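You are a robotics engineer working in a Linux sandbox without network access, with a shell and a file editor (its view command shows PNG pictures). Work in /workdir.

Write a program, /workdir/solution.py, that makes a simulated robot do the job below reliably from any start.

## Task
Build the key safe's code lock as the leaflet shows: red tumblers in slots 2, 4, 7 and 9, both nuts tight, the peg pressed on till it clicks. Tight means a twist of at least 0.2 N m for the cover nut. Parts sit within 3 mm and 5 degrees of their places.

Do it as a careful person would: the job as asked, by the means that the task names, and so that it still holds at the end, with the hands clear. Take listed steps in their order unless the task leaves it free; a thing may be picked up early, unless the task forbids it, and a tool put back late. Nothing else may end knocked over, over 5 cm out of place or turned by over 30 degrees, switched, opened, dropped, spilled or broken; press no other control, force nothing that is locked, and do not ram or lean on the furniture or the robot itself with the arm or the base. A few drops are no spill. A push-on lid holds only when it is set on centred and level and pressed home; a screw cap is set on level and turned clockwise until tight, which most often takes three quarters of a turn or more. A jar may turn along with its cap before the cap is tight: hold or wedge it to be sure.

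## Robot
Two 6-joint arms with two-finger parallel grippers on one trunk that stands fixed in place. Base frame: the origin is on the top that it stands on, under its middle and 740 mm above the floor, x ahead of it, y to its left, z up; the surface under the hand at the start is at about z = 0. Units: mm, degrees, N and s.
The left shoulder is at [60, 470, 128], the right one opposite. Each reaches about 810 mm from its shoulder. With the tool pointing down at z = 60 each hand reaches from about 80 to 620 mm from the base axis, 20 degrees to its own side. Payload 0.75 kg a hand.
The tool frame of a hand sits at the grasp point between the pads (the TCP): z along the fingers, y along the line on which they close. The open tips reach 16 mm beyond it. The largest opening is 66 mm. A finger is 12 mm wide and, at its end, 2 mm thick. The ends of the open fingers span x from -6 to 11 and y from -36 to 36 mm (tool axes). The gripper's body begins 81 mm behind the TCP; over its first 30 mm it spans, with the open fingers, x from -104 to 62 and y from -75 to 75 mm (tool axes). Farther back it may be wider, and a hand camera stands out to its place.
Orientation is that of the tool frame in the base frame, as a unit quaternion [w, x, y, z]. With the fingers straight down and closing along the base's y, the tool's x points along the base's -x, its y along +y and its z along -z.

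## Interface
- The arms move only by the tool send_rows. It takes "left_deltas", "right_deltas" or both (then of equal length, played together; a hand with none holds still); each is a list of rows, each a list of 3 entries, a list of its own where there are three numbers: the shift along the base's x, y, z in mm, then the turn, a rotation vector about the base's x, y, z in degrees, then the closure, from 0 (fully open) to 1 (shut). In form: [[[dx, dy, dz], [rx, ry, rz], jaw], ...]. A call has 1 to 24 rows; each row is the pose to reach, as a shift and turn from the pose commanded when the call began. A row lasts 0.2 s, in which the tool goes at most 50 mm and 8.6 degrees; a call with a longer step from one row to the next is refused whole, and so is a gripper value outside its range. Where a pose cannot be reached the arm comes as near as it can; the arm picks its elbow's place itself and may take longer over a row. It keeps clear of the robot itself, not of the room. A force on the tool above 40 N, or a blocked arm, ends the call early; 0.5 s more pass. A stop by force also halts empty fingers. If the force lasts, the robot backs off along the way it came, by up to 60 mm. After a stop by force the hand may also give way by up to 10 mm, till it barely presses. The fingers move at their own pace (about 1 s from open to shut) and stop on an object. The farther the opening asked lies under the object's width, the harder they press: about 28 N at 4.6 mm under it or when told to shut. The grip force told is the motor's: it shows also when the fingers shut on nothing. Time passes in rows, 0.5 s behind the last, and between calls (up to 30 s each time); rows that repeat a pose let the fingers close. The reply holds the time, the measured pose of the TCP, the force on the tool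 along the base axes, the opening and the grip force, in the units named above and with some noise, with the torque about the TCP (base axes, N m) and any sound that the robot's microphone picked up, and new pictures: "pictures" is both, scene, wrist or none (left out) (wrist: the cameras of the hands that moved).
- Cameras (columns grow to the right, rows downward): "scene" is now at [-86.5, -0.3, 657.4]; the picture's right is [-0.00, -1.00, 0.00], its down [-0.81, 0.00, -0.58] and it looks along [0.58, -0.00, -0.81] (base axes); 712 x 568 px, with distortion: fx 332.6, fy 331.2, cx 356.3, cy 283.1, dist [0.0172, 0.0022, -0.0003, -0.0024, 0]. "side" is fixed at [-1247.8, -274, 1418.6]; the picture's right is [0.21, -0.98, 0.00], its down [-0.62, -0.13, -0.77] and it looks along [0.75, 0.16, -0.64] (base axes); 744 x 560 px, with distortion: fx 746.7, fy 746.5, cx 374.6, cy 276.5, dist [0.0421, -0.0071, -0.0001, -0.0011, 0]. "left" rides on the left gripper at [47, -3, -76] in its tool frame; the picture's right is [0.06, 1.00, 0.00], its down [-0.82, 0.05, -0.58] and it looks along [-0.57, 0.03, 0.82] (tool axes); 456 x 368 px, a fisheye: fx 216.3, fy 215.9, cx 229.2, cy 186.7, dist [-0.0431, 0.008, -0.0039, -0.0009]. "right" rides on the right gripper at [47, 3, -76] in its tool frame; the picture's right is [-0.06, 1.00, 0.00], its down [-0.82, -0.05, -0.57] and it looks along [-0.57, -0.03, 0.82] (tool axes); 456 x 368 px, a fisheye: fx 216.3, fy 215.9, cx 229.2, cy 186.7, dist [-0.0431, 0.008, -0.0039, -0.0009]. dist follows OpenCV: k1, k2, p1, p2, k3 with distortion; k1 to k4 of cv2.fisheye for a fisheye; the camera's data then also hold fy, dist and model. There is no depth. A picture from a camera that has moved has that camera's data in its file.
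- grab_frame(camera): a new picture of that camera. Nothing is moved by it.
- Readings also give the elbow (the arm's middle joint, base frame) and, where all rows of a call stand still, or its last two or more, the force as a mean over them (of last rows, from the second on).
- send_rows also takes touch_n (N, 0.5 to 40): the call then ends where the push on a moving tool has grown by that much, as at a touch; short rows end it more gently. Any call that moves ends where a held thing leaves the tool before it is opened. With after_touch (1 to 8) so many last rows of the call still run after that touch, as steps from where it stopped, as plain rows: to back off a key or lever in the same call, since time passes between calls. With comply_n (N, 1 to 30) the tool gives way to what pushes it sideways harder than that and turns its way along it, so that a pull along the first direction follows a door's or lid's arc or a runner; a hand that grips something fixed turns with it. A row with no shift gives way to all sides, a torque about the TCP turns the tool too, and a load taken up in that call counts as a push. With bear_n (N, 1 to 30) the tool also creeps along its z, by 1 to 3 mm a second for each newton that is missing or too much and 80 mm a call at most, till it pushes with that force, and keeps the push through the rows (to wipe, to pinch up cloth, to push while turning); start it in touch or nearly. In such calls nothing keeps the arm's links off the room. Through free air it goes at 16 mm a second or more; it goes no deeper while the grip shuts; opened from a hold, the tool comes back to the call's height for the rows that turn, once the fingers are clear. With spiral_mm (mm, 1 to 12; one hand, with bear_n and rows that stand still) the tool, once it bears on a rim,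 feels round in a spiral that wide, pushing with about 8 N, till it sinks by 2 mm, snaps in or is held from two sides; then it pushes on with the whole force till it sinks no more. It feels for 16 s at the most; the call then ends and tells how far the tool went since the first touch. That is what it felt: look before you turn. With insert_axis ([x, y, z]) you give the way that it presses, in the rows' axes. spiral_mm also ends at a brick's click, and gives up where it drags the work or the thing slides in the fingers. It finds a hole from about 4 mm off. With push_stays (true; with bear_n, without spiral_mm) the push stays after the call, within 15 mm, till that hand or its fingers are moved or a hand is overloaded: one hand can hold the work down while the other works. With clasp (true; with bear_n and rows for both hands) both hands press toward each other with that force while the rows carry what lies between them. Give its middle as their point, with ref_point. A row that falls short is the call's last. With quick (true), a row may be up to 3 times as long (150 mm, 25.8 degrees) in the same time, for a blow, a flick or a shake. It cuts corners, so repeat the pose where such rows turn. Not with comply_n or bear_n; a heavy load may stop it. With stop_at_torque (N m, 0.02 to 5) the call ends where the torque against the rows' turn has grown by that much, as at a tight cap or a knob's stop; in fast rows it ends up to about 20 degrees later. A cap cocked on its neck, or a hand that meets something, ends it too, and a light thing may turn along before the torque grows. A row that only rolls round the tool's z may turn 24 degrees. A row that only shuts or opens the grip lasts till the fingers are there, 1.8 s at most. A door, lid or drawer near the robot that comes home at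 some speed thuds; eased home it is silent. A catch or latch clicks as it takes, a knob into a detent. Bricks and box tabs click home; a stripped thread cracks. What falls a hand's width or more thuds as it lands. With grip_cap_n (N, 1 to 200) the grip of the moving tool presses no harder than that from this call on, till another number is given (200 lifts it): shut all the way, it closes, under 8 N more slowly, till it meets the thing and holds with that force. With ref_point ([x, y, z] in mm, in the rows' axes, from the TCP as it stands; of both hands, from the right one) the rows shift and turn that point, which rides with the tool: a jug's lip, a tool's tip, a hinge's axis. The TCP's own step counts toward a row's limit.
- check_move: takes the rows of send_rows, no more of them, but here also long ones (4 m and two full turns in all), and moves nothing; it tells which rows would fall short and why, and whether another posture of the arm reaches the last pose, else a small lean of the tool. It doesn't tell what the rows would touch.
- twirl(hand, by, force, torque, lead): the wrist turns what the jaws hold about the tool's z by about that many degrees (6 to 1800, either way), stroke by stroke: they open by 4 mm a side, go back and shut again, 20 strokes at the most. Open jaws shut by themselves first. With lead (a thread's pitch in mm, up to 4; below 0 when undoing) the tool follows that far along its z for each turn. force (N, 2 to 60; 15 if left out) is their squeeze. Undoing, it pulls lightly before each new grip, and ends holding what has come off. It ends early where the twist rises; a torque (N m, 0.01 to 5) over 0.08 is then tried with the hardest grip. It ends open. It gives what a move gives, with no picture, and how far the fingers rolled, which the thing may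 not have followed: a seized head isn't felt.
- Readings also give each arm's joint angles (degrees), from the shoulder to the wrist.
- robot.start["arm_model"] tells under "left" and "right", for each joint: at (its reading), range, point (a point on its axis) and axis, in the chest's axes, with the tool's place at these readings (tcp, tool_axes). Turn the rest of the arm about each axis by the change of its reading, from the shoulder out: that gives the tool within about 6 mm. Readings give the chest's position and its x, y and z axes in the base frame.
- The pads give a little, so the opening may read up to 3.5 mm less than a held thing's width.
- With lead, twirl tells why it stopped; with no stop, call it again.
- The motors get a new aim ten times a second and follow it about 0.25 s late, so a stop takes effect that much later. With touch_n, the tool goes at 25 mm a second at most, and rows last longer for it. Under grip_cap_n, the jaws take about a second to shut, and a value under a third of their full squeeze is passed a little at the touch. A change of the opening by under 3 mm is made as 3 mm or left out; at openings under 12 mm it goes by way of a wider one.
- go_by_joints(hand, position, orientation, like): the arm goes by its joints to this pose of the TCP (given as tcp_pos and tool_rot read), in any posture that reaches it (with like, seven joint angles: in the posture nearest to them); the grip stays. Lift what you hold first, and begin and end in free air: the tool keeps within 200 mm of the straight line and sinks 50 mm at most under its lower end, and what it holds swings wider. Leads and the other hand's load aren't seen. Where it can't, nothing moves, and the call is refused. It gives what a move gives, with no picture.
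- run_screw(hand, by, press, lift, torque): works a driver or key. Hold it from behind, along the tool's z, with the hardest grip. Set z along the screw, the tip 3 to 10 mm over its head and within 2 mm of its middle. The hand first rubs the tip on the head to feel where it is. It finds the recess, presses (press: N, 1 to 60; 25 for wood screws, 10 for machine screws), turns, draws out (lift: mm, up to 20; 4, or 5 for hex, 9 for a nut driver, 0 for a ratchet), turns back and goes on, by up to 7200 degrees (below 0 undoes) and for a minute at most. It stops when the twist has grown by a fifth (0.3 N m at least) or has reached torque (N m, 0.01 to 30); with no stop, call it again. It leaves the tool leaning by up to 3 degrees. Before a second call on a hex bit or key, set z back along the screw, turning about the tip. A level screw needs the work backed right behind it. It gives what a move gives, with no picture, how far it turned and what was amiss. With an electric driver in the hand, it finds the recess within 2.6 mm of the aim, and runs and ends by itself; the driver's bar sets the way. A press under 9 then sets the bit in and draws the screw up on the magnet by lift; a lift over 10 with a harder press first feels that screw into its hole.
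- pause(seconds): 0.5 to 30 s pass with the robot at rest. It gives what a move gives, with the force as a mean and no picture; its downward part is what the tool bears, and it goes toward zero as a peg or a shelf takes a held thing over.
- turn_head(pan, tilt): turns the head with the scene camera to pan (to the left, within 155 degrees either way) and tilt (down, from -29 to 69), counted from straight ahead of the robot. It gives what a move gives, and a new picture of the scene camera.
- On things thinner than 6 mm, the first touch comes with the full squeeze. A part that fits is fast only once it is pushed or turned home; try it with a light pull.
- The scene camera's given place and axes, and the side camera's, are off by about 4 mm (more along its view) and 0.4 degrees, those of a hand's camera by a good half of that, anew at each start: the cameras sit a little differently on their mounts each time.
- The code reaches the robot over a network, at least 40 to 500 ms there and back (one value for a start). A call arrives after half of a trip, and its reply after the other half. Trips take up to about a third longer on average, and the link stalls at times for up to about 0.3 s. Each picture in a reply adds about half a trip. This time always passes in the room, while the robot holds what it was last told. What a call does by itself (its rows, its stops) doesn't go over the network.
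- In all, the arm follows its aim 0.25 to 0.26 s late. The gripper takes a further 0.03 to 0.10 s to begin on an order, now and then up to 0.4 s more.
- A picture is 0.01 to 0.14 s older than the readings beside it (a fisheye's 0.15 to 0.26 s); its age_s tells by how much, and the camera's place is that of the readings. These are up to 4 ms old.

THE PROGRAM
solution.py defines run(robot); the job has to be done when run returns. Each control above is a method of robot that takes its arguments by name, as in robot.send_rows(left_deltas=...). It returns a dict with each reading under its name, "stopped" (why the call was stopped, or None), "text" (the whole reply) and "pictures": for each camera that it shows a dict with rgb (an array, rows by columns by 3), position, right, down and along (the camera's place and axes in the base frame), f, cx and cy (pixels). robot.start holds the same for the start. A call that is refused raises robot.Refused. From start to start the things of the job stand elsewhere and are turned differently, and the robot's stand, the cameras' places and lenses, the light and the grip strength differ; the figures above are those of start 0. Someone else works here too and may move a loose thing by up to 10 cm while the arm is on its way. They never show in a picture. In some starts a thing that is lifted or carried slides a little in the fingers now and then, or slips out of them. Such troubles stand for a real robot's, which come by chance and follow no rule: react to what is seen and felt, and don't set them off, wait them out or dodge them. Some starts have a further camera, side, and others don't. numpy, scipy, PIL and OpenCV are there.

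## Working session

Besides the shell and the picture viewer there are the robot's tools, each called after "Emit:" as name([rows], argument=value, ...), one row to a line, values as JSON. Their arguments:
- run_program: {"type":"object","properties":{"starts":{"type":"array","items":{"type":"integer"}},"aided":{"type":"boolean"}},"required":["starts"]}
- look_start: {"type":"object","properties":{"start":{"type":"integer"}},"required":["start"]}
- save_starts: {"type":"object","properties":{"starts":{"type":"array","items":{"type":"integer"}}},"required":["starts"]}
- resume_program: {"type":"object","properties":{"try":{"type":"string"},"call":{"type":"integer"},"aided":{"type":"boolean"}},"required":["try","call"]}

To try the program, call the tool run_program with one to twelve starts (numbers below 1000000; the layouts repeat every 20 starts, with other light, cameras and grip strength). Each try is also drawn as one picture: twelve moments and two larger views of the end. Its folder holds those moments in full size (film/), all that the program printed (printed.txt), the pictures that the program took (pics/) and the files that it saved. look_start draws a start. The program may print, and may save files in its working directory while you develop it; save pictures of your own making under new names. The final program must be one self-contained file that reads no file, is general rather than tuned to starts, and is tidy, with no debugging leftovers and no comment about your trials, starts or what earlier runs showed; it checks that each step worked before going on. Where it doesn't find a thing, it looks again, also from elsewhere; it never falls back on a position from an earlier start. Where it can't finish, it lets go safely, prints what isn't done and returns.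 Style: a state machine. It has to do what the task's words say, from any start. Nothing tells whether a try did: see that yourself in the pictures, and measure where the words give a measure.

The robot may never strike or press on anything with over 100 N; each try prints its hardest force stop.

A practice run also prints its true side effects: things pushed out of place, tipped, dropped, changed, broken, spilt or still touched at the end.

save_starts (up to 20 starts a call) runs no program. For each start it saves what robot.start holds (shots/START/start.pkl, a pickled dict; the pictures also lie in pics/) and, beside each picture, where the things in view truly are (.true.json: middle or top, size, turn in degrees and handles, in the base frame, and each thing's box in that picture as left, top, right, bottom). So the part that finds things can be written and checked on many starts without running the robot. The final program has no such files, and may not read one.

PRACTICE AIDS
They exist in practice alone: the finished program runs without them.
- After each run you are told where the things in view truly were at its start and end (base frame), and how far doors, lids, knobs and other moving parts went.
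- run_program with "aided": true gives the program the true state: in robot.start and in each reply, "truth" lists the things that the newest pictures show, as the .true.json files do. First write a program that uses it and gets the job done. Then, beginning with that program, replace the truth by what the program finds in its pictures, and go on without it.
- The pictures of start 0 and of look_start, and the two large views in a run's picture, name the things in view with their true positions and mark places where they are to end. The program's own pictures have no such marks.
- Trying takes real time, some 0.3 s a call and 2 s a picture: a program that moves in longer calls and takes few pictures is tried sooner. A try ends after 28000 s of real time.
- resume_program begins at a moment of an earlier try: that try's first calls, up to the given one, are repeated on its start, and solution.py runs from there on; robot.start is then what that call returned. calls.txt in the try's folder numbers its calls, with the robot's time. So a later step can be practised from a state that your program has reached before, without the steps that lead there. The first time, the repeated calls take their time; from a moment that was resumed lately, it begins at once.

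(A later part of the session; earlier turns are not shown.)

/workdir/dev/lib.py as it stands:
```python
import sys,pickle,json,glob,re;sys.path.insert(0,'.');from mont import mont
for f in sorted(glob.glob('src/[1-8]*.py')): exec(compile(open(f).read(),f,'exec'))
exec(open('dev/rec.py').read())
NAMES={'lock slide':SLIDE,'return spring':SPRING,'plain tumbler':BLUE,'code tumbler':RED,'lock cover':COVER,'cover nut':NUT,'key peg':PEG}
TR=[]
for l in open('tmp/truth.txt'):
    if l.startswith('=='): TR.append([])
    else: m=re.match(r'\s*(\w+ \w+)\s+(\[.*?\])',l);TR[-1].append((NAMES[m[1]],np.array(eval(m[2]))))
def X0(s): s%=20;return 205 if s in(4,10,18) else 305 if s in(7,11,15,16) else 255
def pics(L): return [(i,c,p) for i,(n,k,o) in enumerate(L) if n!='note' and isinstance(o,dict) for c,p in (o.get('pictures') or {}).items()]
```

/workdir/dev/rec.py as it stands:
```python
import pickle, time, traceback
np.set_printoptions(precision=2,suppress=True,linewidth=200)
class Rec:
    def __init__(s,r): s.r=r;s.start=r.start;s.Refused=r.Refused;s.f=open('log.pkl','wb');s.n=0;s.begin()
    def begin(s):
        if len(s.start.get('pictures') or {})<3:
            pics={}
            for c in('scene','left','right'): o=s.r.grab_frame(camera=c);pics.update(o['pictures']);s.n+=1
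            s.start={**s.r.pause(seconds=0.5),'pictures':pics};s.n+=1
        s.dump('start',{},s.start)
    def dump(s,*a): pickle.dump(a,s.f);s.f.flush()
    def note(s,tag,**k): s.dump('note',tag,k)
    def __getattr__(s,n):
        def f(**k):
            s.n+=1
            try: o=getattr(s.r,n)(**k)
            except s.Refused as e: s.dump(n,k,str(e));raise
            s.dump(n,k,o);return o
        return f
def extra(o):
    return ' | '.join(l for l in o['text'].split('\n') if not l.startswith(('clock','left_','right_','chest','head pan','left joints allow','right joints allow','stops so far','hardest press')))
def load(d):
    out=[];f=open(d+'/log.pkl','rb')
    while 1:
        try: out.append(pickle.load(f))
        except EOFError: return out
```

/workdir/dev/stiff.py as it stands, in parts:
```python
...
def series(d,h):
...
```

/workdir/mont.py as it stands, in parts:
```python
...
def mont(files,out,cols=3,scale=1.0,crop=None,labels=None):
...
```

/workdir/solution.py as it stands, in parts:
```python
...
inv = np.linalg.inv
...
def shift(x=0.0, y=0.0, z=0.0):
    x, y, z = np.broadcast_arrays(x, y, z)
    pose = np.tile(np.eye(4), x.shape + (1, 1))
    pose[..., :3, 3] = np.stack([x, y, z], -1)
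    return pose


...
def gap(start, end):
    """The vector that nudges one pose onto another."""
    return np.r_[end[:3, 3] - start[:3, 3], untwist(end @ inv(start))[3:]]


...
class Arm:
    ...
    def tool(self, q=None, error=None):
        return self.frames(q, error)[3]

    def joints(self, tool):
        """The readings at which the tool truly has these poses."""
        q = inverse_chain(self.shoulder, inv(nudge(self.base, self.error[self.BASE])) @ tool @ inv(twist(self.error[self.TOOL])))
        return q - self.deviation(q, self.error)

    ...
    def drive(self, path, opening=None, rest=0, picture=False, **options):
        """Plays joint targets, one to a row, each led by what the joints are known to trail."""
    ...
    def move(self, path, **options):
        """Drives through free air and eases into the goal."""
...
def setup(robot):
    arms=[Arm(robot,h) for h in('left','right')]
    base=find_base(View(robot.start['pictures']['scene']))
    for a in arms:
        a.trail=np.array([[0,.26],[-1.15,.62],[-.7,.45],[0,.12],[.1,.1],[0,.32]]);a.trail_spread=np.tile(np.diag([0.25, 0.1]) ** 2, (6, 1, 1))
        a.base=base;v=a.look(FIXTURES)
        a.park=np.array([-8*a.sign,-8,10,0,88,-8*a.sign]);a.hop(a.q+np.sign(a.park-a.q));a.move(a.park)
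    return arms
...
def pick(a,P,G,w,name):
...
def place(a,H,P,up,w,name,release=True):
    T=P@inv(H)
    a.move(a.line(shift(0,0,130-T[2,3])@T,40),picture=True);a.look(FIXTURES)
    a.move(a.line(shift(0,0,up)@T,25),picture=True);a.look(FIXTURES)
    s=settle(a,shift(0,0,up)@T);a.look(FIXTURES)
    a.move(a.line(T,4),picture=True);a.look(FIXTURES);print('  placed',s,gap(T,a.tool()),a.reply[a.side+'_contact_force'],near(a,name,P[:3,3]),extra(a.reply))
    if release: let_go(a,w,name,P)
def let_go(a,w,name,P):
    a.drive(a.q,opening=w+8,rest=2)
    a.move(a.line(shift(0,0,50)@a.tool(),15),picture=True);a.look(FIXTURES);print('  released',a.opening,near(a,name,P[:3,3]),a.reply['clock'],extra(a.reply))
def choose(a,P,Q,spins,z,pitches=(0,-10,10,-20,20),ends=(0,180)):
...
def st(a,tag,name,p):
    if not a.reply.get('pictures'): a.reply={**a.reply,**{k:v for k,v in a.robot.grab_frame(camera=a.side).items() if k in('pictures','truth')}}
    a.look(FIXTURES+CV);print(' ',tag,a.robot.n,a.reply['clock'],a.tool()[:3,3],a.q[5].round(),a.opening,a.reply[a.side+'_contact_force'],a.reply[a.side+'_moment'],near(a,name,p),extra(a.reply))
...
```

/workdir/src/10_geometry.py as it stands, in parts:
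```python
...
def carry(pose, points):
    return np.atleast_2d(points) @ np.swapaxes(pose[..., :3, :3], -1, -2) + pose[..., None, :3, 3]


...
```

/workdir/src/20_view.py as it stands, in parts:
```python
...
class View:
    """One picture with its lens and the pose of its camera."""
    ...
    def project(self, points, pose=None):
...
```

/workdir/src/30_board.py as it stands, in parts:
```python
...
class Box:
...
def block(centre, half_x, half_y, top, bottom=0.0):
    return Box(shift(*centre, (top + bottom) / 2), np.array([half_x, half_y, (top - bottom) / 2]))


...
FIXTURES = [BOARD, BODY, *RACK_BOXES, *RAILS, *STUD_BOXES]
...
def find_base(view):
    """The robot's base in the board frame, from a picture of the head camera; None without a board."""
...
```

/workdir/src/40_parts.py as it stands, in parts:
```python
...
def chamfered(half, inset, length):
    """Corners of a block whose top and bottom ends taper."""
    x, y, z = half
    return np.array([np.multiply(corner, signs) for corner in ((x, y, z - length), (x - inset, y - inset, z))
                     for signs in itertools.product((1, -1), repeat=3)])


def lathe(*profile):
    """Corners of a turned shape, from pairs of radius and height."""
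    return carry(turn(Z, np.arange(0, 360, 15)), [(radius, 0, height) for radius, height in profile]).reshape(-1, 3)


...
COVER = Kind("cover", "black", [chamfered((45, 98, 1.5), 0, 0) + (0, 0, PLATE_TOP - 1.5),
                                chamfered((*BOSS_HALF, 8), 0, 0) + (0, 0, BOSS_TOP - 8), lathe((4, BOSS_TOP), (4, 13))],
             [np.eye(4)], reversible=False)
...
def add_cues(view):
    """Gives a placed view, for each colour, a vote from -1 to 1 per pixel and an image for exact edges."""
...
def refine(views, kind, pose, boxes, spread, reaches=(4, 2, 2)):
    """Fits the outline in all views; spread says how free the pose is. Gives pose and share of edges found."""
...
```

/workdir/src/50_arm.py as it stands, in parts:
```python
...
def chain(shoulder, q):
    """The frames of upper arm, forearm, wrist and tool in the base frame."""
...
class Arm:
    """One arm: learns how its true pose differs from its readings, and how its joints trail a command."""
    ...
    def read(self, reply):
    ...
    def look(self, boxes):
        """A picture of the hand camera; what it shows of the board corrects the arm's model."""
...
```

View /workdir/tmp/a.png

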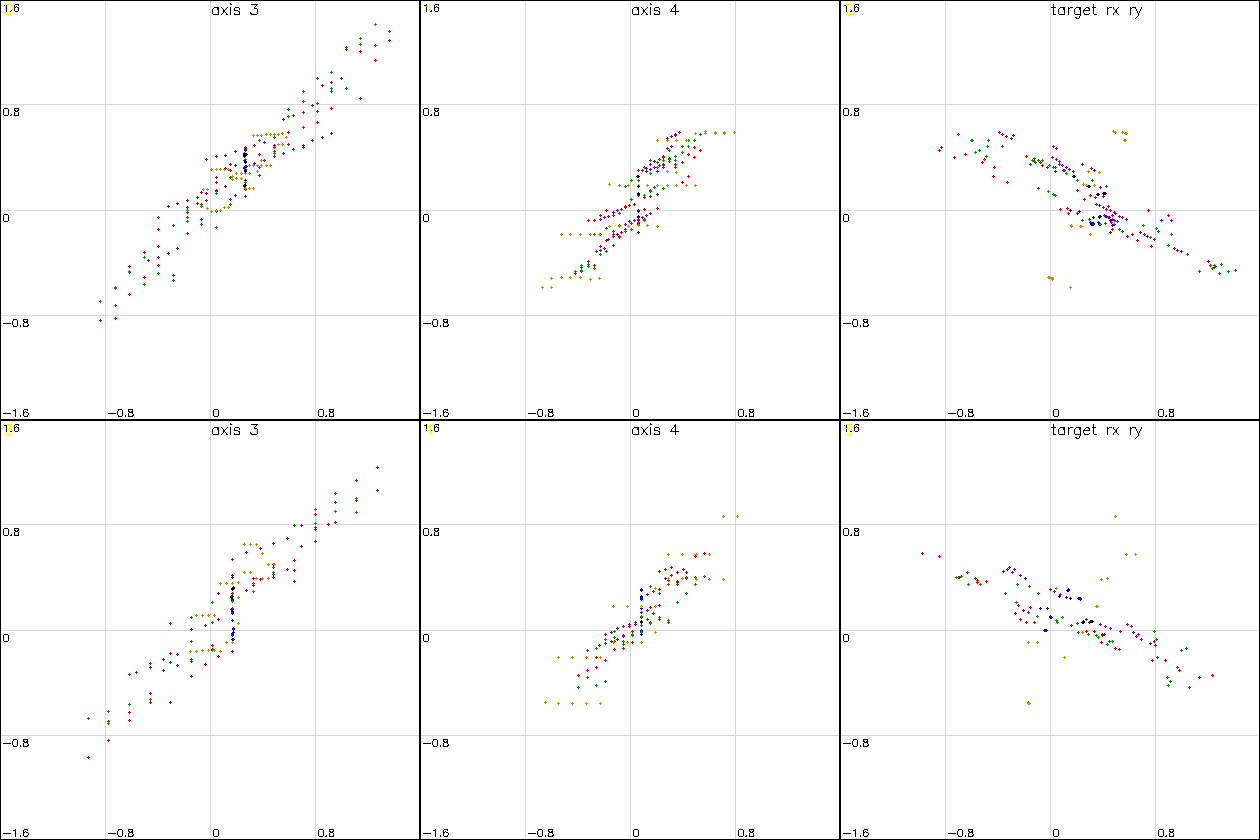

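```bash
cd /workdir && cat > dev/quant2.py <<'E'
__name__='x';exec(open('dev/stiff.py').read())
def data(ds,hs):
    C=[];E=[];T=[]
    for d in ds:
        for h in hs:
            sh,(q,c,tau,dq,hop,t)=series('runs/'+d,h);C.append(c);E.append(q-c);T.append(chain(sh,c)[3])
    return np.vstack(C),np.vstack(E),np.vstack(T)
for ds,hs in((('019_start0','020_start0'),('right',)),(('013_start0','013_start20','014_start0'),('left','right'))):
    C,E,T=data(ds,hs);r=Rotation.from_matrix(T[:,:3,:3]);qu=r.as_quat();qu*=np.sign(qu[:,1:2])
    F={**{'p%d'%i:T[:,i,3] for i in range(3)},**{'q%d'%i:C[:,i] for i in range(6)},**{'quat%d'%i:qu[:,i]*114.59 for i in range(4)},**{'eu%d'%i:r.as_euler('xyz',degrees=True)[:,i] for i in range(3)},**{'rv%d'%i:r.as_rotvec(degrees=True)[:,i] for i in range(3)},**{'m%d%d'%(i,j):T[:,i,j]*57.3 for i in range(3) for j in range(3)}}
    fr=np.arange(.4,8,.001)
    for j in(3,4):
        e=(E[:,j]-np.median(E[:,j])).clip(-.5,.5);e-=e.mean();res=[]
        for k,v in F.items():
            p=np.abs(np.exp(2j*np.pi*fr[:,None]*v)@e)/len(e)/e.std()*1.41;res.append((p.max().round(2),k,(1/fr[p.argmax()]).round(3)))
        print(j,len(e),e.std().round(2),*['%s %s %s |'%x for x in sorted(res)[::-1][:6]])
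E
python dev/quant2.py
```

```text
3 460 0.14 0.22 m02 0.392 | 0.21 rv1 0.389 | 0.21 quat3 0.397 | 0.21 p0 0.577 | 0.2 q0 0.371 | 0.19 m20 0.401 |
4 460 0.22 0.23 p1 2.457 | 0.18 p0 0.921 | 0.15 p2 0.133 | 0.14 rv1 1.088 | 0.14 m02 1.027 | 0.14 eu0 1.387 |
3 340 0.19 0.35 q3 0.842 | 0.33 q0 1.067 | 0.31 p1 0.221 | 0.29 p0 0.182 | 0.29 m01 2.174 | 0.27 q5 0.134 |
4 340 0.22 0.28 q0 0.135 | 0.27 q4 1.346 | 0.25 rv1 0.238 | 0.25 eu1 0.242 | 0.24 rv0 0.175 | 0.24 q2 1.153 |
```

```bash
cd /workdir && cat > dev/e9.py <<'E'
K=np.array([.75,4.6,3.96,.18,.65,.18])
def pecks(a,T,n,sd):
    rng=np.random.default_rng(1);out=[]
    for k in range(n):
        o=rng.normal(size=2)*sd
        a.drive(a.joints(shift(*o,3)@T));e0=gap(T,a.tool())
        a.drive(a.joints(shift(*o,-4)@T));e=gap(T,a.tool());out.append(np.r_[o,e0[:3],e[:3],a.reply[a.side+'_contact_force'][2]])
    out=np.array(out);a.robot.note('pecks',out=out);print(out[out[:,7].argsort()][:,[0,1,5,6,7,8]].round(1).tolist());return out
def go(robot):
    o=robot.send_rows(right_deltas=[[[0,0,40],[0,0,0],0],[[0,0,80],[0,0,0],0],[[0,0,80],[0,0,0],0]],pictures='both');robot.start={**o,'pictures':{**robot.start['pictures'],**o['pictures']}}
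    L,R=setup(robot);a=R
    P=shift(110.4,-200.3,25)
    G,Q=choose(a,P,shift(0,0,80+13),range(0,360,30),-8,ends=range(0,360,30));H=pick(a,P,G,18,'key peg');place(a,H,shift(0,0,5)@Q,8,18,'key peg',False)
    T=Q@inv(H);out=pecks(a,T,24,.5);c=out[out[:,7].argmin(),5:7]
    for k in range(10):
        a.drive(a.joints(shift(*c,3)@T));a.drive(a.joints(shift(*c,-4)@T))
        if gap(T,a.tool())[2]<-1.8: break
    st(a,'in','key peg',Q[:3,3])
    for f in range(4,40,3):
        T=a.tool();J=np.array([gap(T,a.tool(a.q+s)) for s in np.eye(6)*.01]).T*100
        a.drive(a.q+J[2]*-f*.0573/K,picture=True);st(a,'press %d'%f,'key peg',Q[:3,3])
        if 'click' in a.reply['text']: break
    a.move(a.joints(shift(0,0,.3)@a.tool()));let_go(a,18,'key peg',Q)
E
cat src/{10,20,30,40,50}*.py dev/rec.py dev/e[3-9].py > solution.py
```

```text
(no output)
```

Emit:
resume_program(try="018_start0", call=112, aided=true)

```text
start 0: the program ran to its end; ended at 339 s after 88 calls; force stops 1, the hardest at 42 N; side effects: none; picture: runs/021_start0/film.png
truly, at the start (base frame, mm): lock slide middle [416.0, -181.0, 24.0], turned -24.0 degrees; return spring middle [397.0, 124.0, 25.0], turned 28.0 degrees; plain tumbler middle [329.0, 371.0, 4.0], turned 177.0 degrees; code tumbler middle [342.0, 250.0, 26.0], turned 65.0 degrees; plain tumbler middle [163.0, 331.0, 26.0], turned -99.0 degrees; code tumbler middle [245.0, 275.0, 26.0], turned -170.0 degrees; plain tumbler middle [259.0, 185.0, 26.0], turned -20.0 degrees; plain tumbler middle [206.0, 121.0, 26.0], turned -105.0 degrees; code tumbler middle [274.0, 224.0, 26.0], turned 156.0 degrees; plain tumbler middle [111.0, 283.0, 7.0], turned 96.0 degrees; code tumbler middle [238.0, 141.0, 26.0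], turned -153.0 degrees; plain tumbler middle [289.0, 342.0, 26.0], turned 131.0 degrees; lock cover middle [225.0, -235.0, 33.0], turned -90.0 degrees; cover nut middle [401.0, 56.0, 19.0], turned -105.0 degrees; cover nut middle [418.0, -287.0, 19.0], turned 5.0 degrees; key peg middle [324.0, -144.0, 21.0], turned -3.0 degrees
truly, at the end (base frame, mm): return spring middle [436.0, 177.0, 19.0], turned 148.0 degrees; plain tumbler middle [329.0, 371.0, 4.0], turned 177.0 degrees; plain tumbler middle [163.0, 331.0, 26.0], turned -99.0 degrees; plain tumbler middle [259.0, 185.0, 26.0], turned -20.0 degrees; plain tumbler middle [206.0, 121.0, 26.0], turned -105.0 degrees; code tumbler middle [274.0, 224.0, 26.0], turned 156.0 degrees; plain tumbler middle [111.0, 283.0, 7.0], turned 96.0 degrees; code tumbler middle [238.0, 141.0, 26.0], turned -153.0 degrees; plain tumbler middle [289.0, 342.0, 26.0], turned 131.0 degrees; lock cover middle [255.0, 0.0, 67.0], turned -90.0 degrees; cover nut middle [401.0, 56.0, 19.0], turned -105.0 degrees; cover nut middle [418.0, -287.0, 19.0], turned 5.0 degrees; key peg middle [255.0, 1.0, 86.0], turned 138.0 degrees; lock case middle [255.0, 0.0, 42.0], turned -90.0 degrees; teal work board middle [300.0, 0.0, 11.0], turned -90.0 degrees; key safe lock leaflet middle [580.0, 15.0, 133.0], turned -90.0 degrees
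truly, parts that move: letter box door of flat 7 turns from 0 (shut) to 88 (open) degrees: 0 at the start, 0 to 0 on the way, 0 at the end; letter flap of flat 7 turns from 0 (shut) to 80 (open) degrees: -0 at the start, -0 to -0 on the way, -0 at the end; letter box door of flat 5 turns from 0 (shut) to 88 (open) degrees: 0 at the start, 0 to 0 on the way, 0 at the end
, -4.3, 6.2], [-0.2, 0.3, -0.2, 1.4, -3.8, 6.8], [-0.4, -0.1, 0.1, 0.8, -3.8, 7.4], [-0.2, 1.0, 0.1, 1.7, -3.7, 5.6], [-0.6, -0.3, 0.2, 1.1, -3.5, 3.0], [0.1, 0.1, 0.3, 1.3, -3.5, 5.8], [0.5, 0.2, 0.4, 0.9, -3.4, 5.8], [0.3, 0.3, 0.5, 1.1, -3.4, 3.8], [-0.1, -0.2, 0.5, 0.9, -3.4, 3.6], [0.0, -0.1, 0.2, 0.8, -3.4, 6.9], [0.0, -0.1, 0.3, 0.9, -3.4, 2.8], [-0.3, -0.8, 0.5, 0.9, -3.3, 3.1], [-0.4, -0.1, -0.1, 1.2, -3.3, 2.9], [0.2, -0.7, 0.0, 0.6, -3.2, 5.5], [0.2, 0.1, 0.7, 0.9, -3.2, 4.4], [-0.3, 0.3, -0.4, 1.5, -3.2, 5.8], [0.1, 0.1, 0.4, 0.7, -3.1, 4.6], [0.6, 0.5, 0.8, 0.9, -2.9, 6.0], [-0.0, 0.0, -0.0, 1.2, -2.9, 4.4], [0.0, 0.3, -0.1, 1.4, -2.7, 3.3], [1.1, -0.6, 2.5, 0.4, -1.8, 7.1], [0.2, 0.4, 0.8, 0.6, -1.1, 10.4], [-1.4, -0.9, -1.7, 0.7, -0.6, 4.6]]
  in 73 314.5 [ 2.15  4.89 97.04] 5.0 16.8 [1.0, 3.9, 5.5] [-0.1, 0.05, -0.05] ([1.0, 3.0, 90.0], 137.0, 16) 
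  press 4 74 316.4 [ 2.12  5.07 95.44] 5.0 16.8 [2.3, 7.9, 11.1] [-0.1, 0.1, 0.02] ([1.0, 3.0, 89.0], 137.0, 16) 
  press 7 75 317.9 [ 2.1   4.94 95.21] 5.0 16.8 [-2.8, -5.8, 10.0] [0.11, -0.08, -0.02] ([1.0, 3.0, 88.0], 137.0, 16) 
  press 10 76 319.4 [ 2.07  4.88 95.12] 5.0 16.8 [-1.8, -5.3, 13.8] [0.14, 0.02, 0.04] ([1.0, 2.0, 88.0], 137.0, 16) 
  press 13 77 321.0 [ 2.1   4.53 95.04] 5.0 16.8 [-2.3, -5.0, 15.5] [0.19, -0.11, -0.03] ([1.0, 2.0, 88.0], 137.0, 16) 
  press 16 78 322.5 [ 2.07  4.53 95.02] 5.0 16.8 [1.3, 4.2, 20.3] [0.14, 0.02, -0.01] ([1.0, 2.0, 88.0], 137.0, 16) 
  press 19 79 324.1 [ 2.06  4.4  94.95] 5.0 16.8 [0.9, 3.6, 22.5] [0.13, 0.1, 0.03] ([1.0, 2.0, 88.0], 137.0, 16) 
  press 22 80 325.6 [ 1.96  4.42 93.51] 5.0 16.8 [1.5, 2.5, 22.9] [0.14, -0.05, -0.01] ([1.0, 2.0, 88.0], 137.0, 16) 
  press 25 81 327.1 [ 1.8   4.37 91.84] 5.0 16.8 [1.3, 3.7, 26.0] [0.12, 0.03, 0.0] ([1.0, 2.0, 88.0], 137.0, 15) 
  press 28 82 328.7 [ 0.99  2.63 86.51] 5.0 16.6 [0.6, 1.1, 24.8] [0.08, 0.09, 0.0] ([0.0, 0.0, 85.0], 138.0, 5) heard: snap
  press 31 83 330.2 [ 0.99  2.63 86.54] 5.0 16.6 [3.7, 6.4, 37.8] [-0.08, 0.1, -0.02] ([0.0, 0.0, 85.0], 138.0, 5) 
  press 34 84 331.8 [ 0.98  2.61 86.52] 5.0 16.6 [1.4, 3.5, 39.6] [-0.06, 0.19, -0.02] ([0.0, 0.0, 85.0], 138.0, 5) 
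  press 37 85 333.2 [ 0.94  2.6  86.51] 5.0 16.6 [0.4, 2.9, 2.6] [-0.12, -0.06, -0.01] ([0.0, 0.0, 86.0], 138.0, 5) stopped in row 2 (right hand): the force on the tool passed its limit at 42 N (the readings are from after the stop); the commanded pose is now the measured one
  released 26.5 ([0.0, 1.0, 86.0], 138.0, 3) 338.2
```

```bash
cd /workdir && python - <<'E'
exec(open('dev/lib.py').read())
L=[x for x in load('runs/014_start0') if x[0]!='note']
class Fake: start=L[0][2]
a=Arm(Fake,'right');a.base=find_base(View(Fake.start['pictures']['scene']));ims=[]
for i,(n,k,o) in enumerate(L):
    if 'right_tcp_pos' in o: a.read(o)
    if 'right' in (o.get('pictures') or {}):
        a.reply={**a.reply,'pictures':o['pictures']};v=a.look(FIXTURES+([Box(a.tool()@shift(4,0,21),np.array([45,98,2.]))] if 77<=i<88 else [block((0,0),45,98,57,54)] if i==88 else []))
        if i in(72,73,77,88):
            add_cues(v);P=shift(-30,-235,33) if i<88 else shift(0,0,67)
            im=cv2.resize(o['pictures']['right']['rgb'][...,::-1],None,fx=2,fy=2,interpolation=cv2.INTER_CUBIC)
            for pc in (COVER.pieces[0],chamfered((17,22.5,8),0,0)+(0,0,-2),lathe((4,13))):
                for u in v.project(carry(P,pc)): cv2.circle(im,tuple((((u+.5)*2-.5)*16).astype(int)),20,(255,0,255),-1,16,4)
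            ims.append(im[40:480]);p,s=refine([v],COVER,P,FIXTURES,np.array([3,3,.3,.3,.3,3]),(7,4,2,2));print(i,v.quality,gap(P,p),s)
mont(ims,'tmp/a.png',2)
E
```

```text
72 (np.int64(53), 58) [-0.49 -0.8   1.29 -0.02  0.2   0.11] 0.8714538601956038
77 (np.int64(79), 81) [-4.31  0.    0.   -0.    0.01 -0.02] 0.440461229440572
```

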